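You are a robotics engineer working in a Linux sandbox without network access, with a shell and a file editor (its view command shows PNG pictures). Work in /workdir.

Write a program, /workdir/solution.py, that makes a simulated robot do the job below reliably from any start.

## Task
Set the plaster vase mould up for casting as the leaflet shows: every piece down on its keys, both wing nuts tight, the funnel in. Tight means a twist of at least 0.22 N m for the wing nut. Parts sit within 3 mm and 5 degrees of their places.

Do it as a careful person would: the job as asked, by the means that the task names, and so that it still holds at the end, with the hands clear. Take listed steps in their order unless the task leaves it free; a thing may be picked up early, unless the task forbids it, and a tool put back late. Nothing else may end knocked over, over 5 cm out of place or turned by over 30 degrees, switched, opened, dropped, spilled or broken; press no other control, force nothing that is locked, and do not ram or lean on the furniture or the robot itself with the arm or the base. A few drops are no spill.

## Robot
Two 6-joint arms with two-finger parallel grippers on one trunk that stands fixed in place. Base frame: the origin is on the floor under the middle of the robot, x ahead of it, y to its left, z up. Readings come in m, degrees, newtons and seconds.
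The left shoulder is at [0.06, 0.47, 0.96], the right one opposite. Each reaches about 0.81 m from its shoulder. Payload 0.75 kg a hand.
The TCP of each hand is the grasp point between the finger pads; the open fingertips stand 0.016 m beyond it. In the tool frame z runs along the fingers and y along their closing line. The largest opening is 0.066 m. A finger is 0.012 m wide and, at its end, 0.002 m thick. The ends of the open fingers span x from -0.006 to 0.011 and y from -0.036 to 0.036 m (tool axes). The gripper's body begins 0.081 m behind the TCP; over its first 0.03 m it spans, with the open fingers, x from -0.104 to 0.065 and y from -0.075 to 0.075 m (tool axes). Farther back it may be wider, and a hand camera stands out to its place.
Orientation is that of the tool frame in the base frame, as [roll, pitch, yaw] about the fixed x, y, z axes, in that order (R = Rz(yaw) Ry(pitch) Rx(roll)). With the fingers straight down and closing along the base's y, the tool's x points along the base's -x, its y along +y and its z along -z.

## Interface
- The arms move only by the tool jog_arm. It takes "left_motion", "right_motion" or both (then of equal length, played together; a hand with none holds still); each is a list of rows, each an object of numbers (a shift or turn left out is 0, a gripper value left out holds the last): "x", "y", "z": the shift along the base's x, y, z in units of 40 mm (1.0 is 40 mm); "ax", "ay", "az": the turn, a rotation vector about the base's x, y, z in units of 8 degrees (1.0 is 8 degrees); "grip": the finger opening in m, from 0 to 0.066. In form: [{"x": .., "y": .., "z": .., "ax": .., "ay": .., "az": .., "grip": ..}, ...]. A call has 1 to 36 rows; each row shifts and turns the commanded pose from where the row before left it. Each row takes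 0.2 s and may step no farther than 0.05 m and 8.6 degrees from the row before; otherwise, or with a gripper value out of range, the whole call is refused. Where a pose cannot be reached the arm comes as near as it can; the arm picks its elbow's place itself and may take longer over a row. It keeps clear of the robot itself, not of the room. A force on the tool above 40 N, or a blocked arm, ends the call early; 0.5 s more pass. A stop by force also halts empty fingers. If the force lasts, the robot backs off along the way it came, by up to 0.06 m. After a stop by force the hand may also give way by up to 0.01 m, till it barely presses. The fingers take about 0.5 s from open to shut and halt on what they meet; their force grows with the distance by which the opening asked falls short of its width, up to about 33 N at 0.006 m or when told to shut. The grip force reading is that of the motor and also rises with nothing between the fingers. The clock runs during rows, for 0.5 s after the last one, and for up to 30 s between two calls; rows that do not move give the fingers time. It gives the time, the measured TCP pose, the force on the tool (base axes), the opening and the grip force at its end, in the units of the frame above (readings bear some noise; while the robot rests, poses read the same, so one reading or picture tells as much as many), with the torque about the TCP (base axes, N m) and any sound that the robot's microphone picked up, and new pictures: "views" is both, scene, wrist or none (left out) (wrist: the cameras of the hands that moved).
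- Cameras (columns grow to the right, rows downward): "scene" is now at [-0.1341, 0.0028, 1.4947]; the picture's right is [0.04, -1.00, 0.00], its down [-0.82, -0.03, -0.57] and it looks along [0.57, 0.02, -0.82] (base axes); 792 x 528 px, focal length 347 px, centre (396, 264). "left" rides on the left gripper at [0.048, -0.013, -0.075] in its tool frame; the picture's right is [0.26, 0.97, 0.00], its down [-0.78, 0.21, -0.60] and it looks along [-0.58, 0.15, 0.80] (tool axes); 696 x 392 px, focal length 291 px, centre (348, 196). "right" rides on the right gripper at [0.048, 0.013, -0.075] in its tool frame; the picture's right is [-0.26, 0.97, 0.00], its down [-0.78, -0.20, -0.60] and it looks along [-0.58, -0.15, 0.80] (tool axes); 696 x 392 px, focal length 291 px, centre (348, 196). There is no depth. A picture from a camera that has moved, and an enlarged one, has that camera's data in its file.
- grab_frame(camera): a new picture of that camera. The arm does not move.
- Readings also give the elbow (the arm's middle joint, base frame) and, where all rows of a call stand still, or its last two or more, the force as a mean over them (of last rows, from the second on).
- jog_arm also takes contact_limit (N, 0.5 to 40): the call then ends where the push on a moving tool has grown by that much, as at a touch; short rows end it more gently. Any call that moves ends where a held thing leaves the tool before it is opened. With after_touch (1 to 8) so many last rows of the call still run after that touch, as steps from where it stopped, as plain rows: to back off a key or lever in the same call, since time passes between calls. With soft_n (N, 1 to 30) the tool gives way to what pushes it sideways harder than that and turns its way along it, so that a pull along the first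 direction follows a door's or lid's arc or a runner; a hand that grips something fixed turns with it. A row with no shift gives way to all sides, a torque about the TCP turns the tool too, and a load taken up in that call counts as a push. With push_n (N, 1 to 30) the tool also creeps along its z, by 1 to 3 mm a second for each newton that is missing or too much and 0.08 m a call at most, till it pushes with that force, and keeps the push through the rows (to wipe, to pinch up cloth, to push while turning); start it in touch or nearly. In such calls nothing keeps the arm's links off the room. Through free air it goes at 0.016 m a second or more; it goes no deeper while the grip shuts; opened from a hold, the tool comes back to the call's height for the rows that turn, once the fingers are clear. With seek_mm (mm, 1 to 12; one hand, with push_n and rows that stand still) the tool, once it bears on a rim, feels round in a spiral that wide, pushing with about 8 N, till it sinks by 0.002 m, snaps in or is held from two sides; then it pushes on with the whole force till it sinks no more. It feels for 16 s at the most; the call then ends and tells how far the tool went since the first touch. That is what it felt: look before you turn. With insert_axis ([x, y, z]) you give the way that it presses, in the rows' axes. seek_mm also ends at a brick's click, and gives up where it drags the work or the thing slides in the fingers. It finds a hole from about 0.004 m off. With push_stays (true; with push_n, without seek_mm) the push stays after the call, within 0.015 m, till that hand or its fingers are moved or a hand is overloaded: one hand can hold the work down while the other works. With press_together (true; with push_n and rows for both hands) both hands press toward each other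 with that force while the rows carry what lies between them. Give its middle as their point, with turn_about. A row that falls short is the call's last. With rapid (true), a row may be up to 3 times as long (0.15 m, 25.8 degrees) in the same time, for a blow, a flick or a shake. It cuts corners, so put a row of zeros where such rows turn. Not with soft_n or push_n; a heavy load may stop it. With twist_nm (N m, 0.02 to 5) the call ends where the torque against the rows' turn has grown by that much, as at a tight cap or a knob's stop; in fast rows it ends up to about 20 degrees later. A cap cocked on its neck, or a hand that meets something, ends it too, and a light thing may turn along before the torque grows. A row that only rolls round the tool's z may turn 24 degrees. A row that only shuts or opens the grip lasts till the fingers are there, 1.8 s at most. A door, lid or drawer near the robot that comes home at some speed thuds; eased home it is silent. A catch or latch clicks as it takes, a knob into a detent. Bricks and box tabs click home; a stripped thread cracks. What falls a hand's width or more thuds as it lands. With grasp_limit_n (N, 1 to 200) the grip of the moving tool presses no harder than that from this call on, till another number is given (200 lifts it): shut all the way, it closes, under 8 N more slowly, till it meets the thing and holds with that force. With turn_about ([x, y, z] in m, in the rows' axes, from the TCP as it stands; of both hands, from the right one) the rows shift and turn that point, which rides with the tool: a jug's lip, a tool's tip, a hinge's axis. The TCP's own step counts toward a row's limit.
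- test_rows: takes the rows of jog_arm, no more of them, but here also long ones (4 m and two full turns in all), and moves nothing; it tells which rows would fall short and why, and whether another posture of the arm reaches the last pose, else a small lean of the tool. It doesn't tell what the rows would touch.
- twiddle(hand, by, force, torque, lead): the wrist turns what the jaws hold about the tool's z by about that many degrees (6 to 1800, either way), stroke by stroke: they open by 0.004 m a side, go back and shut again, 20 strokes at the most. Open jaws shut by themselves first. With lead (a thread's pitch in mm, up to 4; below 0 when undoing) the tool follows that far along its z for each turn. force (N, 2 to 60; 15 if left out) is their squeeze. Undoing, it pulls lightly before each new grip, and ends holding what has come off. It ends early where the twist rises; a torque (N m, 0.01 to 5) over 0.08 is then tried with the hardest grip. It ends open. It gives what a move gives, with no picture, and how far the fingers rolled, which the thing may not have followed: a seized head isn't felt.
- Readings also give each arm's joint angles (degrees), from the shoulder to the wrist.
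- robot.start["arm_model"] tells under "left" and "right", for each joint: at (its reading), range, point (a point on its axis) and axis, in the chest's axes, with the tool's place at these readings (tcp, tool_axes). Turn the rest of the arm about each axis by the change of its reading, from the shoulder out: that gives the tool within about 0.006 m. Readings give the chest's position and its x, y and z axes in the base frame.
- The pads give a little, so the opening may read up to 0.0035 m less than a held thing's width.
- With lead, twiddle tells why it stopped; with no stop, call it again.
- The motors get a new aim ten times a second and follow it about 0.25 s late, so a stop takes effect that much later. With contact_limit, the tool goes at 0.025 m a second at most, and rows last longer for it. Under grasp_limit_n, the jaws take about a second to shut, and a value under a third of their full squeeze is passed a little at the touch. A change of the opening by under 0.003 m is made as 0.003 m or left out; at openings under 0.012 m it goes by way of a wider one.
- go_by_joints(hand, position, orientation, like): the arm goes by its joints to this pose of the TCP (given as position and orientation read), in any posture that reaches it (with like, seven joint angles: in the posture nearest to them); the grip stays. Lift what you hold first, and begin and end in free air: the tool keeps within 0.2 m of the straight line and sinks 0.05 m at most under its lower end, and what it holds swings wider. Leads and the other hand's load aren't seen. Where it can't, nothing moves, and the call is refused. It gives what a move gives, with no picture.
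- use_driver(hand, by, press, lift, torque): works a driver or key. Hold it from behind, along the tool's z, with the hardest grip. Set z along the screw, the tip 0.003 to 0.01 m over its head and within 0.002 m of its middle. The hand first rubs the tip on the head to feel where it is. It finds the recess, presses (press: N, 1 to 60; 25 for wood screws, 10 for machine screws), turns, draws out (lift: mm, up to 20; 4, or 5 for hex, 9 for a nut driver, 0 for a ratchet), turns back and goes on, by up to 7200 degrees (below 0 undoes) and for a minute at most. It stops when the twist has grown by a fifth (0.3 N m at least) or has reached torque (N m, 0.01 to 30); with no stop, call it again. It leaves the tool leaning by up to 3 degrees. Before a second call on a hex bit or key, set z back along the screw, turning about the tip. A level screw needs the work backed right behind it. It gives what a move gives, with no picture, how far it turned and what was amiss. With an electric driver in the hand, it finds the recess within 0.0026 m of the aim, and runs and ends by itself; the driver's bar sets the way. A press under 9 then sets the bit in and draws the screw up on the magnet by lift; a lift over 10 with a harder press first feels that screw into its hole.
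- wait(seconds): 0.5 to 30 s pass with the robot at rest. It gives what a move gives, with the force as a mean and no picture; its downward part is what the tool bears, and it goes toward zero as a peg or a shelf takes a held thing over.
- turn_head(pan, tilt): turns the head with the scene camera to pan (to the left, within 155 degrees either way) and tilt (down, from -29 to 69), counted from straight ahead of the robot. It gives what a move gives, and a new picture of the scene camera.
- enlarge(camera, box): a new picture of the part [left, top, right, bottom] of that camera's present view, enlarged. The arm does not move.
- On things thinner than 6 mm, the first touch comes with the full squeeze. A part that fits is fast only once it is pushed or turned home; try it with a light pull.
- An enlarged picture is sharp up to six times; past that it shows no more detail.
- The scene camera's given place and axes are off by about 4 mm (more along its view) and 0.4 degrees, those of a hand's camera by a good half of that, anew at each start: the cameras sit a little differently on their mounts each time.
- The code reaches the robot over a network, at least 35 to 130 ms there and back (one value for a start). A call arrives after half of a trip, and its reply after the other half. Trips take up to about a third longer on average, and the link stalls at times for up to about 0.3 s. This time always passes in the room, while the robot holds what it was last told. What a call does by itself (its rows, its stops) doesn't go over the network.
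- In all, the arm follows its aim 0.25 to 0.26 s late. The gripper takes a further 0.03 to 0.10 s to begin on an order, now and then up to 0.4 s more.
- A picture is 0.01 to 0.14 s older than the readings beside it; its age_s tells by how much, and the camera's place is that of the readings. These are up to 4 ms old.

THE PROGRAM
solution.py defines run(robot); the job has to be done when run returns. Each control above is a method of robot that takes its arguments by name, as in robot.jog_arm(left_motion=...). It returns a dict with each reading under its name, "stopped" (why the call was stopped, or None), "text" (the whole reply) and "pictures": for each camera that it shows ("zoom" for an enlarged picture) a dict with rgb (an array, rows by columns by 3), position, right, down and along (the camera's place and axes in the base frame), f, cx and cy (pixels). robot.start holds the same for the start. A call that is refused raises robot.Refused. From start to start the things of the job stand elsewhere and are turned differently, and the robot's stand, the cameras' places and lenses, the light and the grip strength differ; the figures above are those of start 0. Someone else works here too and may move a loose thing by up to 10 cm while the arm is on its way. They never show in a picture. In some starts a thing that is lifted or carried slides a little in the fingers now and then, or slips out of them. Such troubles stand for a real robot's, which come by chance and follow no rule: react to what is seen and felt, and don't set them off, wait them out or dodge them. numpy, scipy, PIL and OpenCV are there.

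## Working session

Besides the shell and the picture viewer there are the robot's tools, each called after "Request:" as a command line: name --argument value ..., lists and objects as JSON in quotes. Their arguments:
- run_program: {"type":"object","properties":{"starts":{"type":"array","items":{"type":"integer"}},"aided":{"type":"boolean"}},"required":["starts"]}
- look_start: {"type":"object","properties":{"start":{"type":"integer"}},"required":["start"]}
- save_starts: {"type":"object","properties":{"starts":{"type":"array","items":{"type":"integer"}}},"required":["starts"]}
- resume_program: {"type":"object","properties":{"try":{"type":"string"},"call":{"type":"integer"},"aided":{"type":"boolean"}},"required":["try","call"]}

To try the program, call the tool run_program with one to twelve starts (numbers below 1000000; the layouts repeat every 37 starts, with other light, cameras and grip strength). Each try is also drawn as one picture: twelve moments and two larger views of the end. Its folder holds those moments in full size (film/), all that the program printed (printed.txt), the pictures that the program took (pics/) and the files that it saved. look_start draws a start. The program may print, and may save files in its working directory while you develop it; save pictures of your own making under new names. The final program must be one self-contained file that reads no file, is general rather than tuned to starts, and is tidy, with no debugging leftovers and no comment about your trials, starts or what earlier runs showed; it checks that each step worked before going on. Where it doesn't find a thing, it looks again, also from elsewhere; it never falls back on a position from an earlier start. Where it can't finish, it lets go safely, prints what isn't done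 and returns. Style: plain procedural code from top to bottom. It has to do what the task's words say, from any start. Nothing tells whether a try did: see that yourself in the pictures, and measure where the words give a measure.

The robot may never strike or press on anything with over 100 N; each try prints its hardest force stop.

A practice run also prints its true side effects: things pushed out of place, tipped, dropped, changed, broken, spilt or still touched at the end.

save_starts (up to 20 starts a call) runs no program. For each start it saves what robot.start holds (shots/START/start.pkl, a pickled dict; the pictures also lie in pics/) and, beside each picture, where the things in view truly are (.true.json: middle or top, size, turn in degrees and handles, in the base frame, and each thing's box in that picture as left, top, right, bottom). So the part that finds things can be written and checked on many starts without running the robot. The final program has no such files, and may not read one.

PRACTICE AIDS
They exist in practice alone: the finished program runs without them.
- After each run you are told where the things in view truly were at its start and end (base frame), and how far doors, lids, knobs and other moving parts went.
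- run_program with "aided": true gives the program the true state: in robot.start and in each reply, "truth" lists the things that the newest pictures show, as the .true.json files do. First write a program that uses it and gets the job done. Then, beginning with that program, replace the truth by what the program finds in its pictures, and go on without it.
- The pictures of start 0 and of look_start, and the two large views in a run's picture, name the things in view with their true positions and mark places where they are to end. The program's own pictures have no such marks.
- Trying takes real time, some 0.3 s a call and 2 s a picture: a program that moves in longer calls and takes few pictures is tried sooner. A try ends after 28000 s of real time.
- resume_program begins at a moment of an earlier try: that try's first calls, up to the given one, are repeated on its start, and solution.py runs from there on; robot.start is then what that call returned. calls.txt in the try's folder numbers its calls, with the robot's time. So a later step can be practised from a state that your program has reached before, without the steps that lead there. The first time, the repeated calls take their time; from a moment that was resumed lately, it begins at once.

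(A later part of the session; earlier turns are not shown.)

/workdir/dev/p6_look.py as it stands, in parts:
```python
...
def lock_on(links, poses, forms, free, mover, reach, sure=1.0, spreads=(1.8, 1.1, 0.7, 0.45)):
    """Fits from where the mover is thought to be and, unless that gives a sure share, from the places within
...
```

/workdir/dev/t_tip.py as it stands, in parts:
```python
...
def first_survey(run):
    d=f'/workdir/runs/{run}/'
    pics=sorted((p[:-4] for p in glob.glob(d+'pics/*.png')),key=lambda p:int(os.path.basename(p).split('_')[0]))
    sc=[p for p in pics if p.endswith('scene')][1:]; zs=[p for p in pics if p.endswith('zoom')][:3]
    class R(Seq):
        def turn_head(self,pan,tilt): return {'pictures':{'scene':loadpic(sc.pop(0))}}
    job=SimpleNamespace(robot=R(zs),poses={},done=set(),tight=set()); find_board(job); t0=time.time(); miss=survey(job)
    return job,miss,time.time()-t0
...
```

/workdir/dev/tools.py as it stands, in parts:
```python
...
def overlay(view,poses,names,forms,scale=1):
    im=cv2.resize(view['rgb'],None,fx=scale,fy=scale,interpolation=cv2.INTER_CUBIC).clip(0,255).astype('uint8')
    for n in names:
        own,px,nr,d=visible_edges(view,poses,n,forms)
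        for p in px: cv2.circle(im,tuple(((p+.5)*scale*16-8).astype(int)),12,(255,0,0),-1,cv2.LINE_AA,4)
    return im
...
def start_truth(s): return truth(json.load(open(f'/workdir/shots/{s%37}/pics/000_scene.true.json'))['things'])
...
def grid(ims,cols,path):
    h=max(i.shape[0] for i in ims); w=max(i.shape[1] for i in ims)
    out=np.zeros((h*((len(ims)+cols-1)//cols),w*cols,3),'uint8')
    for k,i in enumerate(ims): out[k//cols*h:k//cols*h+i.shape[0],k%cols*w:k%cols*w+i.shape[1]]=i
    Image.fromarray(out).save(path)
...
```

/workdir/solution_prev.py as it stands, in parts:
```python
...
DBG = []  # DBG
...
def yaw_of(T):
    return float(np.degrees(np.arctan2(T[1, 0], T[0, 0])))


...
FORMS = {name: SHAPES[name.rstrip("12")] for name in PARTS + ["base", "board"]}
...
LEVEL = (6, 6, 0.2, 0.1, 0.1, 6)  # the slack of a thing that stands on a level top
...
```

```bash
cd /workdir/dev; cat p7_handle.py
```

```text
# ---------------------------------------------------------------- handling

FINGERTIPS = box([3.5], (-30, 30), [15]) * MM
ENTRY = {"bar": ROD_TOP - SEATS["bar"][1], "nut": ROD_TOP - SEATS["nut"][1], "funnel": SPOUT}  # mm over the seat
ENTERED = {"bar": 0.0225, "nut": 0.0105, "funnel": 0.018}  # heights at which a part is surely over its rod or in its hole
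GROPING = [(0.6, 0), (1.3, 0), (1.3, 144), (1.3, 288), (1.3, 72), (1.3, 216), (2, 0), (0, 0)]  # next aims: mm, degrees
JAMS = 2  # after so many jams of the funnel, the nuts are slackened to let it line the holes up


def body_of(arm):
    return loaded(arm.width, arm.held, arm.hold) if arm.held else gripper(arm.width)


def room_for(job, arm, floor=BOARD):
    return obstacles(job.poses, floor, arm.held)


def travel(job, arm, goal):
    """Takes the tool up, across at the lowest clear height, and down to a true pose."""
    arm.error = expected_error(arm, posture(arm, goal))
    goal, body = as_read(arm, goal), body_of(arm)
    room, end = room_for(job, arm) if "board" in job.poses else None, posture(arm, goal)
    for height in max(arm.read[2, 3], goal[2, 3]) + np.arange(0, 0.3, 0.02):
        up = straight(arm, arm.angles, raised(arm.read, height - arm.read[2, 3]))
        down = straight(arm, end, raised(goal, height - goal[2, 3]))[::-1] + [end]
        across = swept(arm, up[-1], down[0])
        if not room or all(min(clearance(arm, forward(arm, angles)[0], body, room)) > 0.022 for angles in across):
            break
    return follow(job, [(arm, up + across + down[1:])])


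def park(job, arm):
    """Takes a hand out of the head's view, and sets its aim afresh by a move of the joints."""
    if not arm.parked:
        home = upright((0.3, 0.45 * arm.side, 1.0), 0)
        if not (travel(job, arm, home) or travel(job, arm, home)):
            return
        turn = Rotation.from_matrix(home[:3, :3]).as_euler("xyz", degrees=True)
        with contextlib.suppress(job.robot.Refused):
            note(job, job.robot.go_by_joints(hand=arm.name, position=home[:3, 3].tolist(), orientation=turn.tolist()))
            arm.aim, arm.bias, arm.doubt = home, SAG, 10.0
        arm.parked = True


def come_over(job, arm, goal, hover):
    """Brings the tool over a true pose, high enough to be clear of everything before it has seen where it is."""
    body, room = body_of(arm), room_for(job, arm)
    entry = next((height for height in hover + np.arange(0.012, 0.25, 0.005)
                  if min(clearance(arm, raised(goal, height), body, room)) > 0.02), 0.25)
    return travel(job, arm, raised(goal, entry))


def level_with(arm, goal):
    """The goal, raised to the tool's height."""
    return raised(goal, max(0.0, true_pose(arm)[2, 3] - goal[2, 3]))


def sink_to(job, arm, goal):
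    """Lowers the tool through free air to a true pose; gives how far above it the tool stays."""
    for _ in range(3):
        if true_pose(arm)[2, 3] - goal[2, 3] > 0.0015:
            glide(job, arm, goal, 0.004)
    return true_pose(arm)[2, 3] - goal[2, 3]


def relax(job, arm):
    """Takes the strain off the joints, so that the hand stays put when it lets go."""
    follow(job, [(arm, [arm.angles])], free=False)


def back_off(job, arm, height=0.03):
    return shift_by(job, arm, (0, 0, height), 0.008)


def still_workable(job, arm, name, T, hold):
    return bool(workable(job.poses, name, T, [(0, arm, hold)], 0.0005))


def reach_for(job, arm, name, hold, hover):
    """Brings the fingers down to a hold on a thing, by sight; tells whether they got there."""
    if not come_over(job, arm, job.poses[name] @ hold, hover):
        return False
    if not sight_thing(job, arm, name, False):
        if name != "base" and not on_mould(job.poses, name):
            del job.poses[name]
        return False
    goal = job.poses[name] @ hold
    if not (still_workable(job, arm, name, job.poses[name], hold)
            and glide(job, arm, level_with(arm, goal)) and glide(job, arm, raised(goal, hover))
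            and sight_thing(job, arm, name, True) and still_workable(job, arm, name, job.poses[name], hold)):
        return False
    goal = job.poses[name] @ hold
    if not settle(job, arm, raised(goal, hover), FINGERTIPS, 0.0012 if kind_of(name) == "nut" else 0.002):
        return False
    short = sink_to(job, arm, goal)
    dbg("  reach", name, "short", round(short / MM, 1), (gap(true_pose(arm), goal)[0] / MM).round(1))  # DBG
    if short > 0.004:
        back_off(job, arm)
    return short <= 0.004


def grip(job, arm, name, hold, hover):
    """Shuts the fingers on a thing; tells whether they have it as planned."""
    set_grip(job, [arm], opening_for(name, hold))
    if not reach_for(job, arm, name, hold, hover):
        return False
    set_grip(job, [arm], 0.0, grasp_limit_n=14 if name == "funnel" else 200)
    dbg("  grip", name, "width", arm.width, job.reply[arm.name + "_grasp_force"])  # DBG
    if abs(arm.width - (0.007 if name == "base" else width_at(name, hold))) < 0.005:
        return True
    set_grip(job, [arm], opening_for(name, hold))
    back_off(job, arm)
    return False


def hover_for(poses, name, hold):
    """The height over its hold at which the open fingers are just clear of a part."""
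    return corners_of(name, poses[name])[:, 2].max() - (poses[name] @ hold @ PINCH)[2, 3] + 0.013


def pick(job, arm, name, hold):
    """Takes a part up; tells whether it is in the hand."""
    if not grip(job, arm, name, hold, hover_for(job.poses, name, hold)):
        arm.shunned.append((name, hold))
        return False
    arm.held, arm.hold = name, hold
    return back_off(job, arm) and holding(arm)


def draw_in(job, arm, name, hold):
    """Draws a part toward the shoulder, with the shut fingers in its hole."""
    set_grip(job, [arm], 0.0)
    drawn = reach_for(job, arm, name, hold, hover_for(job.poses, name, hold))
    if drawn:
        way = (arm.shoulder - job.poses[name][:3, 3]) * (1, 1, 0)
        way *= 1 - 0.57 / size(way)
        drawn = shift_by(job, arm, way, 0.004, free=False)
        job.poses[name] = nudged(job.poses[name], way)
        shift_by(job, arm, -0.025 * arm.read[:3, 2], 0.006)
    set_grip(job, [arm], 0.03)
    return drawn


def release(job, arm):
    """Opens the fingers on what they hold and draws them up clear of it."""
    name = arm.held
    relax(job, arm)
    job.poses[name], arm.held = true_pose(arm) @ inv(arm.hold), None
    set_grip(job, [arm], opening_for(name, arm.hold))
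    back_off(job, arm)


def underside(arm):
    """Points of the held part's underside, in the tool frame."""
    return carry(inv(arm.hold), FORMS[arm.held]["face"] * (1, 1, 0))


def hover_at(job, arm, T, anchors, slack=0.0012):
    """Holds the load still at a pose in free air, true to it by sight."""
    return (glide(job, arm, T @ arm.hold) and sight_load(job, arm, anchors, True)
            and settle(job, arm, T @ arm.hold, underside(arm), slack))


def lower_to(job, arm, T, anchors):
    """Lowers the load to a pose, with little force; gives how far over it the load stays, or None if it isn't seen."""
    for past in (0.003, 0.006):
        glide(job, arm, raised(T @ arm.hold, -past), 0.004, free=False)
        if not sight_load(job, arm, anchors, True):
            return None
        over = carry(true_pose(arm) - T @ arm.hold, underside(arm))[:, 2].max()
        dbg("  lower over", round(over / MM, 1), *((g * k).round(1) for g, k in zip(gap(true_pose(arm) @ inv(arm.hold), T), (1000, 1))))  # DBG
        if not 0.002 < over < 0.0042:
            break
    return over


def put_down(job, arm, goal):
    """Stands the held part on the board: gently by sight, and by feel where that leaves a doubt."""
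    name = arm.held
    if not come_over(job, arm, goal @ arm.hold, 0.012):
        return False
    sight_load(job, arm, [], False)
    if not (holding(arm) and glide(job, arm, level_with(arm, goal @ arm.hold))):
        return False
    hover_at(job, arm, raised(goal, 0.012), [], 0.003)
    if not near(true_pose(arm), goal @ arm.hold, 0.03):
        back_off(job, arm)
        return False
    over = lower_to(job, arm, goal, [])
    if not holding(arm):
        return False
    for past in (0.008, 0.016, 0.024) if over is None or over > 0.002 else []:
        glide(job, arm, raised(goal @ arm.hold, -past), 0.004, free=False)
        dbg("  put down short", (gap(true_pose(arm), goal @ arm.hold)[0] / MM).round(1))  # DBG
        if gap(true_pose(arm), goal @ arm.hold)[0][2] + past > 0.0045:
            break
    release(job, arm)
    job.poses[name] = nudged(goal, (job.poses[name] - goal)[:3, 3] * (1, 1, 0))
    return True


def stand_back(job, arm, skip):
    """Stands the held part where it came from, or on a free spot past so many; tipped, if it has swung
    too far in the fingers to be set down level."""
    name, pinch = arm.held, arm.hold @ PINCH
    spots = [T for _, T in sorted(free_spots(job.poses, name), key=lambda spot: spot[0])]
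    spots = [job.poses[name]] * (not on_mould(job.poses, name)) + spots
    for tip, spot in itertools.product((0, 15, -15, 30, -30), spots[skip:]):
        goal = spot @ pinch @ pose(turn=(0, tip, 0)) @ inv(pinch)
        goal = raised(goal, floor_of(name, spot) - floor_of(name, goal))
        if workable(job.poses, name, goal, [(0, arm, arm.hold)], 0.003):
            dbg("PUT BACK", name, tip, goal[:2, 3].round(3), job.reply["time_s"])  # DBG
            if put_down(job, arm, goal):
                job.poses[name] = nudged(spot, (job.poses[name] - goal)[:3, 3])
            return


def let_go(job, arm):
    """After a step that went wrong: stands a held part back on the board, or notes that it has left the hand."""
    for skip in (0, 20, 40):
        if holding(arm):
            stand_back(job, arm, skip)
    if holding(arm):
        shift_by(job, arm, (0, 0, BOARD - 0.005 - floor_of(arm.held, true_pose(arm) @ inv(arm.hold))), free=False)
        release(job, arm)
    if arm.held:
        name, last, arm.held = arm.held, true_pose(arm) @ inv(arm.hold), None
        dbg("LOST", name, last[:3, 3], arm.width, job.reply["time_s"])  # DBG
        if overlap(footprint(name, last), footprint("base", job.poses["base"], -0.02)):
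            job.poses[name] = raised(last, min(0.0, seat_of(job.poses, name)[2, 3] + 0.03 - last[2, 3]))
        set_grip(job, [arm], WIDE)


def put_on(job, arm, seat):
    """Lowers the held part on to its keys, or over the rods, or into its hole. A second half comes down
    well aside of the first and then moves in. A funnel that jams is let go of, as it may then drop in by itself."""
    name, kind, anchors = arm.held, kind_of(arm.held), mould_anchors(job)
    beside = kind in ("blue", "pink") and kind in map(kind_of, job.done)
    goal, aside = (seat @ pose((shift * beside, 0, 0)) for shift in (0.001, 0.007))
    height = ENTRY.get(kind, KEY_HEIGHT) * MM + 0.006
    if not (come_over(job, arm, aside @ arm.hold, FORMS[name]["dims"][2] if beside else height)
            and sight_load(job, arm, anchors, False)):
        return False
    if beside and not (glide(job, arm, level_with(arm, aside @ arm.hold))
                       and hover_at(job, arm, raised(aside, height), anchors, 0.003)):
        return False
    aim, drift = goal, np.zeros(3)
    for radius, angle in GROPING:
        if not (still_workable(job, arm, name, aim, arm.hold) and glide(job, arm, level_with(arm, aim @ arm.hold))):
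            return False
        if hover_at(job, arm, raised(aim, height), anchors):
            over = lower_to(job, arm, raised(aim, ENTERED.get(kind, 0.0)), anchors)
            if over is not None and over <= 0.002:
                if kind in ("bar", "funnel"):
                    over = lower_to(job, arm, goal, anchors)
                jammed = kind == "funnel" and over is not None and over > 0.006
                job.jams += jammed
                return holding(arm) and not (jammed and job.jams == JAMS)
        drift += (true_pose(arm) @ inv(arm.hold) - aim)[:3, 3] * (1, 1, 0)
        aim = nudged(goal, -radius * MM * carry(flat(0, 0, 0, angle), drift) / (size(drift) + 1e-9))
        back_off(job, arm, max(0.0, goal[2, 3] + height - carry(true_pose(arm), underside(arm))[:, 2].min()))
        if not sight_load(job, arm, anchors, True):
            return False
    return False


def top_shift(job):
    """How far the top's hole is from the bar's, as that will lie under tight nuts, and the shift that closes the gap.
    Work on the nuts draws the bar toward the robot; lengthwise it rides along with the top, as far as its play goes."""
    base = job.poses["base"] @ flat(0, 0, 0, 180 * (job.poses["base"][0, 1] < 0))
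    top, bar = (carry(inv(base), job.poses[name][:3, 3]) for name in ("top", "bar"))
    lengthwise, across = np.clip(2 * bar[0] - top[0], min(bar[0], -MM), max(bar[0], MM)), min(bar[1], 0.0)
    return size((bar[0] - top[0], across - top[1])), base[:3, :2] @ (lengthwise - top[0], across - top[1])


def line_up(job, arm, hold):
    """Shifts the top on its keys, under the loose bar, so that the funnel will pass both holes."""
    shift = top_shift(job)[1]
    dbg("LINE UP", arm.name, (shift / MM).round(1), job.reply["time_s"])  # DBG
    if not grip(job, arm, "top", hold, hover_for(job.poses, "top", hold)):
        return False
    across = job.poses["top"][:3, 1]
    pushed = across * (across @ ((true_pose(arm) - job.poses["top"] @ hold) @ PINCH)[:3, 3])
    dbg("  pushed", (pushed / MM).round(1))  # DBG
    settle(job, arm, nudged(true_pose(arm), shift - pushed), FINGERTIPS, 0.0006)
    relax(job, arm)
    set_grip(job, [arm], WIDE)
    return back_off(job, arm)


def slide_base(job, ways, goal):
    """Draws the base to a goal with a hand on each rod. The shoulders give way, so they are led by their lag."""
    gripped = [arm for _, arm, hold in ways if grip(job, arm, "base", hold, 0.01)]
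    if len(gripped) == 2:
        start, paths = job.poses["base"], []
        shift, turn = gap(goal, start)
        shares = eased(int(max(size(shift) / 0.006, size(turn) / 2)) + 1)
        for arm in gripped:
            hold, path = inv(start) @ true_pose(arm), [arm.angles]
            for share in shares:
                path.append(solve_joints(arm, as_read(arm, nudged(start, share * shift, share * turn) @ hold), path[-1]))
            paths.append((arm, path))
        ends = [path[-1] for _, path in paths]
        for _ in range(3):
            ran = follow(job, paths, free=False)
            lags = [(end - arm.angles) * np.eye(6)[0] for arm, end in zip(gripped, ends)]
            dbg("  slid", [(end - arm.angles).round(1).tolist() for arm, end in zip(gripped, ends)])  # DBG
            if not ran or np.abs(lags).max() < 0.4:
                break
            paths = [(arm, list(path[-1] + np.outer(eased(4), lag.clip(-2.5, 2.5))))
                     for (arm, path), lag in zip(paths, lags)]
        follow(job, [(arm, [arm.angles]) for arm in gripped], free=False)
        job.poses["base"] = goal
    if gripped:
        set_grip(job, gripped, 0.05)
    return len(gripped) == 2
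```

```bash
cd /workdir/dev; cat p8_nut.py p9_run.py; cat build.py
```

```text
# ---------------------------------------------------------------- the wing nuts
# One nut alone would lever the bar up, so both are run down before either is tightened.

NUT_OPENING, ROLL_END = 0.055, 165.0
THREAD, PITCH = 0.00725, 0.00125  # how far over its seat a nut meets the thread, and what a turn lowers it by
TWIST = 0.32  # N m, with a margin over what counts as tight


def nut_height(job, name):
    """How far a nut is over its seat: by the turns that it has made, as far as the pictures agree."""
    seen = job.poses[name][2, 3] - seat_of(job.poses, name)[2, 3]
    return float(np.clip(THREAD - PITCH * job.turned[name] / 360, seen - 0.0025, seen + 0.0025))


def over_nut(job, arm, name):
    """The tool's pose astride a nut's hub, with the fingertips just clear of the bar,
    and with room for the wrist to turn from there: clockwise, or the other way for a tight nut."""
    nut, level = job.poses[name], seat_of(job.poses, name)[2, 3] + 0.0212
    goals = [upright((*nut[:2, 3], level), yaw_of(nut) + yaw) for yaw in (0, 180)]
    sense = -arm.side if name in job.tight else arm.side
    return min(goals, key=lambda goal: (ROLL_END - sense * posture(arm, as_read(arm, goal))[5]) % 360)


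def roll(job, arm, degrees, **options):
    """Turns the wrist alone, clockwise as seen from above."""
    turns = np.linspace(0, degrees, int(abs(degrees) / 8.2) + 2)[1:]
    return jog(job, [(arm, [arm.aim @ pose(turn=(0, 0, turn)) for turn in turns])], **options)


def sight_nut(job, arm, name, again):
    return sight_thing(job, arm, name, again) and on_rod(job.poses, name)


def face_nut(job, arm, name):
    """Sets the open fingers astride a nut, by sight; tells whether they are there."""
    for _ in range(3):
        goal = over_nut(job, arm, name)
        if true_pose(arm)[2, 3] < goal[2, 3] - 0.002:
            back_off(job, arm, 0.005)
        if not (roll(job, arm, arm.side * (arm.angles[5] - posture(arm, as_read(arm, goal))[5]))
                and sight_nut(job, arm, name, True)):
            return False
        goal = over_nut(job, arm, name)
        shift, turn = gap(goal, true_pose(arm))
        if size(turn) < 45 and not settle(job, arm, goal, np.zeros((1, 3)), 0.0012):
            return False
        if size(turn) < 45 and size(shift) < 0.008:
            return True
    return False


def leave_nut(job, arm, name, start):
    """Counts how far the wrist has turned a nut clockwise from a starting angle, and lets go of it."""
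    turned = start - arm.side * arm.angles[5]
    job.poses[name] = job.poses[name] @ flat(0, 0, -PITCH * turned / 360, -turned)
    job.turned[name] += turned
    relax(job, arm)
    set_grip(job, [arm], NUT_OPENING)


def stroke(job, arm, name, degrees, step):
    """Grips a nut, turns it clockwise step by step and lets go. Tells whether the twist ended the stroke."""
    set_grip(job, [arm], 0.0, grasp_limit_n=200)
    start, idle = arm.side * arm.angles[5], np.median(job.idle[name] or [0.05])
    left = min(degrees, start + ROLL_END) if abs(arm.width - FORMS[name]["dims"][1]) < 0.004 else 0
    twists, stiff = [0.0] * 3, False
    width = arm.width  # DBG
    while left > 1 and not stiff:
        turn = min(left, step * (2 if twists[-1] < 0.4 * TWIST else 1))
        if not roll(job, arm, turn, twist_nm=TWIST):
            stiff = "torque" in (job.reply["stopped"] or "")
            break
        twists.append(-arm.read[:3, 2] @ job.reply[arm.name + "_moment"] - idle)
        left, stiff = left - turn, twists[-1] > TWIST or np.mean(twists[-3:]) > 0.85 * TWIST
    if name not in job.done:
        job.idle[name] += [twist + idle for twist in twists[3:]]
    turned = start - arm.side * arm.angles[5]  # DBG
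    dbg("  STROKE h", round(nut_height(job, name) / MM, 1), "seen", round((job.poses[name][2, 3] - seat_of(job.poses, name)[2, 3]) / MM, 1), "w", width, arm.width, "turn", round(turned), "q6", arm.angles[5].round(), "idle", round(idle, 2), "M", np.round(twists[3:], 2), [(t["centre"], t["yaw"]) for t in job.reply.get("truth", []) if t["name"] == "wing nut" and t["centre"][2] > 0.85])  # DBG
    leave_nut(job, arm, name, start)
    return stiff


def run_down(job, arm, name):
    """Turns a nut down its rod till it all but touches the bar."""
    for _ in range(20):
        if not face_nut(job, arm, name):
            return False
        degrees = 360 * (nut_height(job, name) - 0.0008) / PITCH
        if degrees < 60 or stroke(job, arm, name, min(degrees, 180), 90):
            job.done.add(name)
            return True
    return False


def tighten(job, arm, name):
    """Turns a nut in short steps till it takes the twist, with the nut down on the bar."""
    for _ in range(10):
        if not face_nut(job, arm, name):
            return False
        if stroke(job, arm, name, 180, 8) and nut_height(job, name) < 0.003:
            job.tight.add(name)
            return True
    return False


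def slacken(job, arm, name):
    """Undoes a tight nut by about half a turn, and takes the hand away."""
    if not face_nut(job, arm, name):
        return False
    job.tight.remove(name)
    set_grip(job, [arm], 0.0, grasp_limit_n=200)
    start = arm.side * arm.angles[5]
    undone = roll(job, arm, -min(180, ROLL_END - start))
    dbg("  SLACKEN", name, round(start), round(arm.side * arm.angles[5]), arm.width)  # DBG
    leave_nut(job, arm, name, start)
    back_off(job, arm)
    park(job, arm)
    return undone


def work_nut(job, name):
    """Goes to a nut that is on its rod, with the nearer hand, to run it down, to tighten it or to slacken it."""
    arm = max(job.arms, key=lambda arm: spare_reach(arm, upright(job.poses[name][:3, 3], 0)))
    set_grip(job, [arm], NUT_OPENING)
    if not (come_over(job, arm, over_nut(job, arm, name), 0.02) and sight_nut(job, arm, name, False)):
        return False
    goal = over_nut(job, arm, name)
    if size(gap(goal, true_pose(arm))[1]) < 45 and not glide(job, arm, level_with(arm, goal)):
        return False
    return (slacken if name in job.tight else tighten if name in job.done else run_down)(job, arm, name)


# ---------------------------------------------------------------- the job

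ROUNDS, SETBACKS = 60, 14
HOLES_APART = 0.0012  # farther apart than this, the holes of top and bar may jam the funnel
LOOKOUTS = [(0.3, 0.3, 0), (0.46, 0.22, -70), (0.3, 0.1, 0), (0.36, 0.25, 60)]  # x, y and heading, for the left hand


def find_board(job):
    """Turns the head till it shows the ware board; tells whether it does."""
    for pan, tilt in ((0, 52), (0, 45), (12, 56), (-12, 56)):
        picture = job.robot.turn_head(pan=pan, tilt=tilt)["pictures"]["scene"]
        job.whole, job.poses["head"] = make_view(picture, "head", np.eye(4)), camera_pose(picture)
        share, board = search([(job.whole, overhead(job.whole, job.poses, (0.47, 0), (1.0, 1.3), 0.005))], job.poses, "board")
        if share > enough("board"):
            job.poses["board"] = board
            return True
    return False


def look_around(job):
    """Finds all things with the hands out of the way, and missing ones with the hands' cameras;
    notes which parts are in place and gives the things that stay missing."""
    for arm in job.arms:
        park(job, arm)
    missing = survey(job)
    for arm in job.arms:
        if arm.mount is None:
            travel(job, arm, upright(job.poses["board"][:3, 3] + (-0.06, 0.26 * arm.side, 0.16), 0))
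            find_mount(job, arm)
            park(job, arm)
    wanted = [name for name in missing if name not in job.sought or name in ["base"] + still_to_do(job)[:1]]
    for arm in job.arms:
        for x, y, heading in LOOKOUTS:
            if set(wanted) & set(missing) and travel(job, arm, upright((x, y * arm.side, 0.99), heading * arm.side)):
                missing = search_by_hand(job, arm, missing)
        park(job, arm)
    job.sought = missing
    for name in PARTS:
        if kind_of(name) != "nut" and "base" not in missing and is_seated(job.poses, name):
            job.poses[name] = flat(*job.poses[name][:2, 3], seat_of(job.poses, name)[2, 3], yaw_of(job.poses[name]))
            job.done.add(name)
    return missing


def clear(job, names, target):
    """Moves the first of these parts for which there is a way, or a neighbour of it, to a better place.
    Tells whether that went as planned, or gives None if there is no way."""
    for name in names:
        for margin in (ROOMY, TIGHT):
            plan = (toppled(job.poses[name]) and righting_plan(job.arms, job.poses, name)
                    or clearing_plan(job.arms, job.poses, name, target, margin))
            if plan:
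                part, (_, arm, hold), goal = plan
                dbg("FERRY", part, arm.name, round(plan[1][0], 1), goal[:2, 3].round(3), goal[2, :3].round(1), "TIGHT" * (margin == TIGHT), job.reply["time_s"])  # DBG
                return pick(job, arm, part, hold) and put_down(job, arm, goal)
            for _, arm, hold in hooks(job.arms, job.poses, name)[:1]:
                dbg("DRAW", name, arm.name, job.reply["time_s"])  # DBG
                return draw_in(job, arm, name, hold)
    return None


def still_to_do(job):
    """The parts that are not in place and the nuts that are not tight, in the leaflet's order.
    Nuts that were slackened for a jamming funnel wait for it."""
    slack, funnel = [name for name in ("nut2", "nut1") if name in job.done - job.tight], ["funnel"] * ("funnel" not in job.done)
    return [name for name in PARTS[:-1] if name not in job.done] + (funnel + slack if job.jams >= JAMS else slack + funnel)


def next_move(job, name):
    """Does the next thing toward seating this part; tells whether it went as planned."""
    poses, arms = job.poses, job.arms
    if on_rod(poses, name):
        if name in job.done and not job.tight and job.line_ups < 2 and not job.jams and top_shift(job)[0] > HOLES_APART:
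            for _, arm, hold in workable(poses, "top", poses["top"], all_ways(arms, "top"))[:1]:
                job.line_ups += 1
                return line_up(job, arm, hold)
        return work_nut(job, name)
    if name == "funnel" and job.jams >= JAMS and job.tight:
        dbg("REDO", ((poses["top"] - poses["bar"])[:2, 3] / MM).round(1), job.reply["time_s"])  # DBG
        return work_nut(job, min(job.tight))
    if not job.done:
        if base_margin(arms, poses, poses["base"]) > -0.003:
            job.target = poses["base"]
        elif job.target is None:
            job.target = base_target(arms, poses)
        blockers, stranded = to_clear(arms, poses, job.target)
        cleared = clear(job, itertools.chain(blockers, stranded), job.target)
        if blockers or cleared is not None:
            return bool(cleared)
        if job.target is not poses["base"]:
            plan = rod_plan(arms, poses, job.target)
            dbg("SLIDE", job.target[:2, 3].round(3), round(yaw_of(job.target)), plan and (plan[1][:2, 3].round(3), round(yaw_of(plan[1]))), job.reply["time_s"])  # DBG
            return bool(plan) and slide_base(job, *plan)
    plan = best_plan(poses, name, poses[name], seating_plans(arms, poses, name))
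    if not plan:
        cleared = clear(job, [name], poses["base"])
        plan = cleared is None and best_plan(poses, name, poses[name], seating_plans(arms, poses, name, TIGHT), TIGHT)
        if not plan:
            return bool(cleared)
        dbg("TIGHT")  # DBG
    (cost, arm, hold), seat = plan
    dbg("SEAT", name, arm.name, round(cost, 1), job.reply["time_s"])  # DBG
    if not pick(job, arm, name, hold):
        return False
    if not put_on(job, arm, seat):
        arm.shunned.append((name, hold))
        return False
    release(job, arm)
    poses[name], job.turned[name] = raised(seat, THREAD * (kind_of(name) == "nut")), 0.0
    return True


class Counted:  # DBG
    truths = []  # DBG
    def __init__(self, robot): self.robot, self.calls, self.start, self.Refused = robot, 0, robot.start, robot.Refused  # DBG
    def __getattr__(self, name):  # DBG
        def call(**k):  # DBG
            self.calls += 1; r = getattr(self.robot, name)(**k)  # DBG
            if name == "enlarge": self.truths = self.truths[-3:] + [r.get("truth", [])]  # DBG
            return r  # DBG
        return call  # DBG
def checkpoint(job, tag):  # DBG
    import pickle  # DBG
    pickle.dump({k: v for k, v in vars(job).items() if k != "robot"} | {"calls": job.robot.calls}, open(f"state_{job.robot.calls}.pkl", "wb")); dbg("CALL", job.robot.calls, tag, job.reply["time_s"])  # DBG
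    for t in {str(t["centre"]): t for ts in job.robot.truths[-1:] for t in ts}.values():  # DBG
        kind = {'mould clamp base':'base','white mould foot':'foot','blue mould half':'blue','pink mould half':'pink','yellow mould top':'top','wooden clamp bar':'bar','green slip funnel':'funnel','wing nut':'nut'}.get(t["name"])  # DBG
        if kind:  # DBG
            true = np.r_[t["centre"][:2], t["foot_top_z"][0]]; off = min([T[:3, 3] - true for n, T in job.poses.items() if kind_of(n) == kind] or [np.ones(3)], key=size)  # DBG
            if size(off) > 0.011 or abs(off[2]) > 0.003: dbg("  TRUTH", kind, t["centre"], t["foot_top_z"], t["yaw"], "belief off", (off / MM).round())  # DBG
RESUME = None  # DBG
STOP = "none"  # DBG


def run(robot):
    robot = Counted(robot)  # DBG
    job = SimpleNamespace(robot=robot, arms=[new_arm(robot.start, hand) for hand in ("left", "right")] if not RESUME else [],  # DBG
                          poses={}, done=set(), tight=set(), turned={"nut1": 0.0, "nut2": 0.0}, idle={"nut1": [], "nut2": []}, target=None, sought=[], line_ups=0, jams=0)  # DBG
    if RESUME: import pickle; vars(job).update(pickle.load(open(RESUME, "rb"))); robot.calls = job.calls  # DBG
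    #FINAL job = SimpleNamespace(robot=robot, arms=[new_arm(robot.start, hand) for hand in ("left", "right")], poses={},
    #FINAL                       done=set(), tight=set(), turned={"nut1": 0.0, "nut2": 0.0}, idle={"nut1": [], "nut2": []},
    #FINAL                       target=None, sought=[], line_ups=0, jams=0)
    note(job, robot.start)
    for arm in job.arms:
        park(job, arm)
    if "board" not in job.poses and not find_board(job):
        print("Not done: the ware board was not found.")
        return
    setbacks = 0
    for turn in range(ROUNDS + 1):
        missing, left = look_around(job), still_to_do(job)
        checkpoint(job, f"{left[:1]} missing {missing}")  # DBG
        if left[:1] == [STOP]: break  # DBG
        if not left or setbacks == SETBACKS or turn == ROUNDS:
            break
        if "base" in missing or left[0] in missing or not next_move(job, left[0]):
            setbacks, job.target = setbacks + 1, None
            dbg("SETBACK", setbacks, left[0], job.reply["time_s"])  # DBG
            for arm in job.arms:
                let_go(job, arm)
    print("Not done: " + ", ".join(left) + "." if left else "The mould is set up.")
    print("setbacks", setbacks, "rounds", turn, "t", job.reply["time_s"])  # DBG
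"""build.py [resume=RUN/state_N] [stop=part] [extra files]: concatenates the parts into solution.py"""
import glob,sys
opts=dict(a.split('=') for a in sys.argv[1:] if '=' in a)
parts=sorted(glob.glob('/workdir/dev/p[0-9]_*.py'))
src=''.join(open(f).read() for f in parts+['/workdir/dev/'+a for a in sys.argv[1:] if '=' not in a])
if 'resume' in opts: src=src.replace('RESUME = None',f"RESUME = '/workdir/runs/{opts['resume']}.pkl'")
if 'stop' in opts: src=src.replace('STOP = "none"',f"STOP = '{opts['stop']}'")
open('/workdir/solution.py','w').write(src); compile(src,'solution.py','exec'); print(len(src.splitlines()),'lines')
```

```bash
kill 14623; cd /workdir/dev; cat t_tip.py; cat t_plan.py | head -90; cat tools.py | head -80; ls /workdir/runs | tail -15
```

```text
import os; os.environ['OMP_NUM_THREADS']='1'; os.environ['OPENBLAS_NUM_THREADS']='1'
exec(open('/workdir/dev/tools.py').read())
def first_survey(run):
    d=f'/workdir/runs/{run}/'
    pics=sorted((p[:-4] for p in glob.glob(d+'pics/*.png')),key=lambda p:int(os.path.basename(p).split('_')[0]))
    sc=[p for p in pics if p.endswith('scene')][1:]; zs=[p for p in pics if p.endswith('zoom')][:3]
    class R(Seq):
        def turn_head(self,pan,tilt): return {'pictures':{'scene':loadpic(sc.pop(0))}}
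    job=SimpleNamespace(robot=R(zs),poses={},done=set(),tight=set()); find_board(job); t0=time.time(); miss=survey(job)
    return job,miss,time.time()-t0
if __name__=='__main__':
  for run in sys.argv[1:]:
    job,miss,t=first_survey(run); s=int(run.split('start')[1]); TP=start_truth(s%37); off=(job.poses['board']-TP['board'])[:2,3]
    o=[]
    for n,T in job.poses.items():
        if n in PARTS:
            d=min((T[:2,3]-U[:2,3]-off for m,U in TP.items() if kind_of(m)==kind_of(n)),key=size)
            if size(d)>.004 or tilt_of(T)>1 or floor_of(n,T)<.757: o.append(f"{n} d{(d*1000).round()} tilt {tilt_of(T):.0f} {T[:2,2].round(2)} floor {floor_of(n,T):.3f}")
    print(run,miss,round(t),'s',o,flush=True)
import os; os.environ['OMP_NUM_THREADS']='1'; os.environ['OPENBLAS_NUM_THREADS']='1'
exec(open('/workdir/dev/tools.py').read())
def desc(way):
    c,arm,h=way; return f"{arm.name[0]}{c:.0f}"
def layout(s):
    """0..23: the real ones; above: mixed at random from them"""
    if s<24: return start_truth(s)
    rng=np.random.default_rng(s); L=[start_truth(k) for k in range(24)]; rel=lambda k,n:inv(L[k]['board'])@L[k][n]
    B=flat(rng.uniform(.42,.55),rng.uniform(-.08,.135),TABLE,-90+rng.normal()*.7); P={'board':B}
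    for n in PARTS[1:5]: P[n]=B@rel(0,n)
    for n in ['base','foot','bar','top','funnel','nut1','nut2']:
        while True:
            T=B@rel(rng.integers(24),n); j=.02 if n=='base' else .035
            if n!='base' or rng.random()<.3: T=nudged(T,np.r_[rng.normal(size=2)*j,0],(0,0,rng.normal()*(40 if n in('base','bar') else 90)))
            T[2,3]=BOARD
            if not over_board(B,T[:3,3],0):
                r={'nut':.011,'funnel':.009}.get(kind_of(n))
                if not r or over_board(B,T[:3,3],-r) or not over_board(B,T[:3,3],-.025): continue
                T[2,3]=TABLE
                if any(over_board(B,p) and p[2]<BOARD for p in carry(T,FORMS[n]['skin'])): continue
            if min(size(T[:2,3]-(.06,y)) for y in(.47,-.47))<(.7 if n!='top' else .66) and not any(overlap(footprint(n,T,.01),footprint(o,P[o])) for o in P if o!='board') and not overlap(footprint(n,T),ring_place(P)): break
        P[n]=T
    return P
def simulate(s,P):
    st=pickle.load(open(f'/workdir/shots/{s%24}/start.pkl','rb')); arms=[new_arm(st,h) for h in('left','right')]
    P0=dict(P); log=[]; t0=time.time(); ok=True; job=SimpleNamespace(arms=arms,poses=P,done=set(),tight=set(),target=None,reply={'time_s':0},turned={},line_ups=0,jams=0,idle={}); rng=np.random.default_rng(s)
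    g=globals(); n=[0]
    def pick(job,arm,name,hold): arm.held,arm.hold=name,hold; log.append(f'{name}.{arm.name[0]}'); return True
    def put_down(job,arm,goal): P[arm.held]=nudged(goal,np.r_[rng.normal(size=2)*.0015,0]); arm.held=None; log[-1]='F:'+log[-1]; n[0]+=1; return True
    def put_on(job,arm,seat): log[-1]+=f'{np.degrees(np.arccos(-arm.hold[2,2])):.0f}'; job.done.add(arm.held); return True
    def release(job,arm): arm.held=None
    def slide_base(job,ways,goal): P['base']=nudged(goal,np.r_[rng.normal(size=2)*.003,0],(0,0,rng.normal()*2)); log.append(f'S{goal[:2,3].round(2)}{yaw_of(goal):.0f}'); return True
    def draw_in(job,arm,name,hold): w=(arm.shoulder-P[name][:3,3])*(1,1,0); P[name]=nudged(P[name],w*(1-.57/size(w))); log.append(f'D:{name}{np.degrees(np.arccos(-hold[2,2])):.0f}'); return True
    g.update(draw_in=draw_in,pick=pick,put_down=put_down,put_on=put_on,release=release,slide_base=slide_base); P1=None
    for it in range(26):
        left=[p for p in PARTS if p not in job.done]
        if job.done and P1 is None: P1=dict(P)
        if not left: break
        if not next_move(job,left[0]): log.append('STUCK '+left[0]); break
    ok=not left; log+=['TIGHT']*sum('TIGHT' in d for d in DBG); DBG.clear(); pickle.dump(P,open(f'/tmp/plan{s}.pkl','wb'))
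    print(s,'ok' if ok else 'FAIL',round(time.time()-t0),'s',n[0],'ferries',' '.join(log),flush=True)
    return plan_view(P0,str(s),[(n+'*',T) for n,T in (P1 or P).items() if not near(T,P0[n],.001)]),ok
if __name__=='__main__':
    ss=[int(a) for a in sys.argv[1:]] or range(12)
    grid([simulate(s,layout(s))[0] for s in ss],3,f'/tmp/plans{ss[0]}.png')
import sys,json,pickle,glob,time
sys.path.insert(0,'/workdir/dev')
from sheet import sheet
from PIL import Image
for _f in sorted(glob.glob('/workdir/dev/p[0-9]_*.py')): exec(compile(open(_f).read(),_f,'exec'))
np.set_printoptions(precision=4,suppress=True,linewidth=170)
def loadpic(path):
    c=json.load(open(path+'.json')); c['rgb']=np.array(Image.open(path+'.png').convert('RGB')); return c
def overlay(view,poses,names,forms,scale=1):
    im=cv2.resize(view['rgb'],None,fx=scale,fy=scale,interpolation=cv2.INTER_CUBIC).clip(0,255).astype('uint8')
    for n in names:
        own,px,nr,d=visible_edges(view,poses,n,forms)
        for p in px: cv2.circle(im,tuple(((p+.5)*scale*16-8).astype(int)),12,(255,0,0),-1,cv2.LINE_AA,4)
    return im
def tpose(t):
    return flat(t['centre'][0],t['centre'][1],t['foot_top_z'][0],t['yaw'])
KIND={'mould clamp base':'base','white mould foot':'foot','blue mould half':'blue','pink mould half':'pink','yellow mould top':'top','wooden clamp bar':'bar','green slip funnel':'funnel','wing nut':'nut','mould ware board':'board'}
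def truth(things):
    P={}
    for t in things:
        k=KIND.get(t['name'])
        if k is None: continue
        if k in('blue','pink','nut'): k+='2' if k+'1' in P else '1'
        P[k]=tpose(t)
    return P
def start_truth(s): return truth(json.load(open(f'/workdir/shots/{s%37}/pics/000_scene.true.json'))['things'])
def read_pose(r,h):
    T=np.eye(4); T[:3,:3]=Rotation.from_euler('xyz',r[h+'_orientation'],degrees=True).as_matrix(); T[:3,3]=r[h+'_position']; return T
def plan_view(P,title='',extra=()):
    im=np.full((330,620,3),255,'uint8'); px=lambda p:(int(310-p[1]*600),int(330-(p[0]-.18)*600))
    for n,T in list(P.items())+list(extra):
        k=n.rstrip('12*')
        if k not in SHAPES: continue
        d=SHAPES[k]['dims']/2
        c=carry(T,np.array([[1,1,0],[1,-1,0],[-1,-1,0],[-1,1,0]])*d)
        col=(255,0,0) if n.endswith('*') else {'blue':(0,0,255),'pink':(255,0,255),'top':(200,200,0),'funnel':(0,160,0),'bar':(140,70,0),'board':(255,170,0)}.get(k,(0,0,0))
        cv2.polylines(im,[np.array([px(p) for p in c])],True,col,1,cv2.LINE_AA)
        if k in('blue','pink'):
            c=carry(T,[[0,0,0],[.028,0,0]]); cv2.line(im,px(c[0]),px(c[1]),(255,0,0))
        if k=='board': cv2.circle(im,px(carry(T,[.2,0,0])),9,col)
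    for y in(.47,-.47): cv2.circle(im,px((.06,y)),int(.59*600),(180,180,180))
    cv2.putText(im,title,(5,15),0,.5,(0,0,0)); return im
def grid(ims,cols,path):
    h=max(i.shape[0] for i in ims); w=max(i.shape[1] for i in ims)
    out=np.zeros((h*((len(ims)+cols-1)//cols),w*cols,3),'uint8')
    for k,i in enumerate(ims): out[k//cols*h:k//cols*h+i.shape[0],k%cols*w:k%cols*w+i.shape[1]]=i
    Image.fromarray(out).save(path)
def dbg(*a): DBG.append(' '.join(str(x) for x in a))
def show(*a,**k): pass
def keep_sight(*a): pass
class Replay:
    def __init__(self,run,call):
        self.dir=f'/workdir/runs/{run}/pics/'; self.call=call
        self.first=int(open(f'/workdir/runs/{run}/first').read()) if glob.glob(f'/workdir/runs/{run}/first') else 0
    def pic(self,cam):
        self.call+=1; return loadpic(self.dir+f'{self.call-self.first:03d}_{cam}')
    def grab_frame(self,camera): return {'pictures':{camera:self.pic(camera)}}
    def enlarge(self,camera,box): return {'pictures':{'zoom':self.pic('zoom')}}
def load_sight(run,f,done):
    kind,poses,arm,args=pickle.load(open(f,'rb')); call=int(f[:-4].split('_')[-1])
    st=pickle.load(open(sorted(glob.glob(f'/workdir/runs/{run}/state_*.pkl'))[0],'rb'))
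    return kind,SimpleNamespace(robot=Replay(run,call),poses=poses,done=set(done),whole=st['whole'],arms=[arm]),arm,args
class Seq:
    """robot that replays the given pictures"""
    def __init__(self,paths): self.paths=list(paths)
    def grab_frame(self,camera): return {'pictures':{camera:loadpic(self.paths.pop(0))}}
    def enlarge(self,camera,box): return {'pictures':{'zoom':loadpic(self.paths.pop(0))}}
def sights(run):
    """all sights of a run, by order: (file, kind, job, arm, args)"""
    import os
    d=f'/workdir/runs/{run}/'
    pics=sorted((p[:-4] for p in glob.glob(d+'pics/*.png')),key=lambda p:int(os.path.basename(p).split('_')[0]))
    idx=[k for k,p in enumerate(pics) if p.endswith(('left','right'))][2:]
    st=pickle.load(open(sorted(glob.glob(d+'state_*.pkl'))[0],'rb')); at=0
    for f in sorted(glob.glob(d+'s[0-9]*.pkl')):
        kind,poses,arm,args=pickle.load(open(f,'rb'))[:4]
        off=lambda k:size(np.array(json.load(open(pics[k]+'.json'))['position'])-(arm.read@arm.told_mount)[:3,3])
        while at<len(idx) and (off(idx[at])>0.004 or not pics[idx[at]].endswith(arm.name)): at+=1
        if at==len(idx): return
        k=idx[at]; at+=1
025_start121
025_start122
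026_start116
027_start12
027_start13
027_start14
027_start15
027_start16
027_start17
027_start18
027_start19
027_start20
027_start21
027_start22
027_start23
```

```bash
cd /workdir/dev; cat > /tmp/b23.py <<'EOF'
import sys; sys.argv=sys.argv[:1]
exec(open('/workdir/dev/t_tip.py').read().split("if __name__")[0])
run='027_start23'
oc=check_guess
def check_guess(view,poses,name,guess):
    r=oc(view,poses,name,guess)
    if name=='base': print('  guess',guess[:3,3].round(3),round(yaw_of(guess),1),'->',r[0],r[1][:3,3].round(4),round(yaw_of(r[1]),1))
    return r
job,miss,t=first_survey(run); print(miss,t); TP=start_truth(23); print(TP['base'][:3,3],yaw_of(TP['base']))
print([d for d in DBG])
EOF
python3 /tmp/b23.py
```

```text
  guess [ 0.524 -0.069  0.76 ] 91.5 -> 0.6262886597938144 [ 0.5251 -0.0684  0.76  ] 90.0
  guess [ 0.524 -0.055  0.76 ] 91.5 -> 0.38273195876288657 [ 0.5251 -0.0582  0.76  ] 89.7
  guess [ 0.522 -0.019  0.76 ] 91.5 -> 0.36211340206185566 [ 0.5248 -0.0187  0.76  ] 90.5
  guess [ 0.524 -0.095  0.76 ] 88.5 -> 0.3904639175257732 [ 0.5251 -0.0966  0.76  ] 89.6
  guess [ 0.524 -0.079  0.76 ] 91.5 -> 0.5219072164948454 [ 0.5251 -0.0749  0.76  ] 89.8
  guess [ 0.514 -0.069  0.76 ] 88.5 -> 0.5405405405405406 [ 0.5142 -0.0695  0.76  ] 89.7
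['base'] 14.631294250488281
[ 0.53 -0.07  0.76] -90.0
['  search board 0.84 (array([ 0.486, -0.075,  0.75 ]), -90)', '  search base 0.63 (array([ 0.525, -0.068,  0.76 ]), 90)', '  search foot 0.81 (array([0.358, 0.144, 0.76 ]), 91)', '  search blue1 0.97 (array([0.484, 0.109, 0.76 ]), -89)', '  search blue2 0.96 (array([0.581, 0.208, 0.76 ]), 1)', '  search pink1 0.92 (array([0.483, 0.208, 0.76 ]), 1)', '  search pink2 0.89 (array([0.582, 0.109, 0.76 ]), 91)', '  search top 1.0 (array([ 0.526, -0.375,  0.76 ]), 65)', '  search funnel 0.87 (array([ 0.345, -0.177,  0.76 ]), 5)', '  search bar 1.0 (array([ 0.34 , -0.044,  0.76 ]), 72)', '  search nut1 0.95 (array([ 0.446, -0.379,  0.76 ]), 78)', '  search nut2 0.93 (array([ 0.59 , -0.258,  0.76 ]), 39)']
```

```bash
cd /workdir/dev; cat > /tmp/b23.py <<'EOF'
import sys; sys.argv=sys.argv[:1]
exec(open('/workdir/dev/t_tip.py').read().split("if __name__")[0])
run='027_start23'
oc=check_guess; ims=[]
def check_guess(view,poses,name,guess):
    r=oc(view,poses,name,guess)
    if name=='base' and not ims:
        P=poses|{name:r[1]}; ims.append(overlay(view,P,[name],FORMS))
        t0=time.time(); s,Q=lock_on([(view,name)],P,FORMS,{name:(r[1],LEVEL)},name,LEVEL); print(s,Q[name][:3,3],yaw_of(Q[name]),time.time()-t0); ims.append(overlay(view,Q,[name],FORMS))
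        print(poses['board'][:3,3],start_truth(23)['board'][:3,3])
    return r
job,miss,t=first_survey(run); grid(ims,2,'/tmp/a.png')
EOF
python3 /tmp/b23.py
```

```text
0.6197839960726559 [ 0.5251 -0.0679  0.76  ] 89.78528049190753 0.23699307441711426
[ 0.4865 -0.0748  0.75  ] [ 0.49 -0.07  0.75]
```

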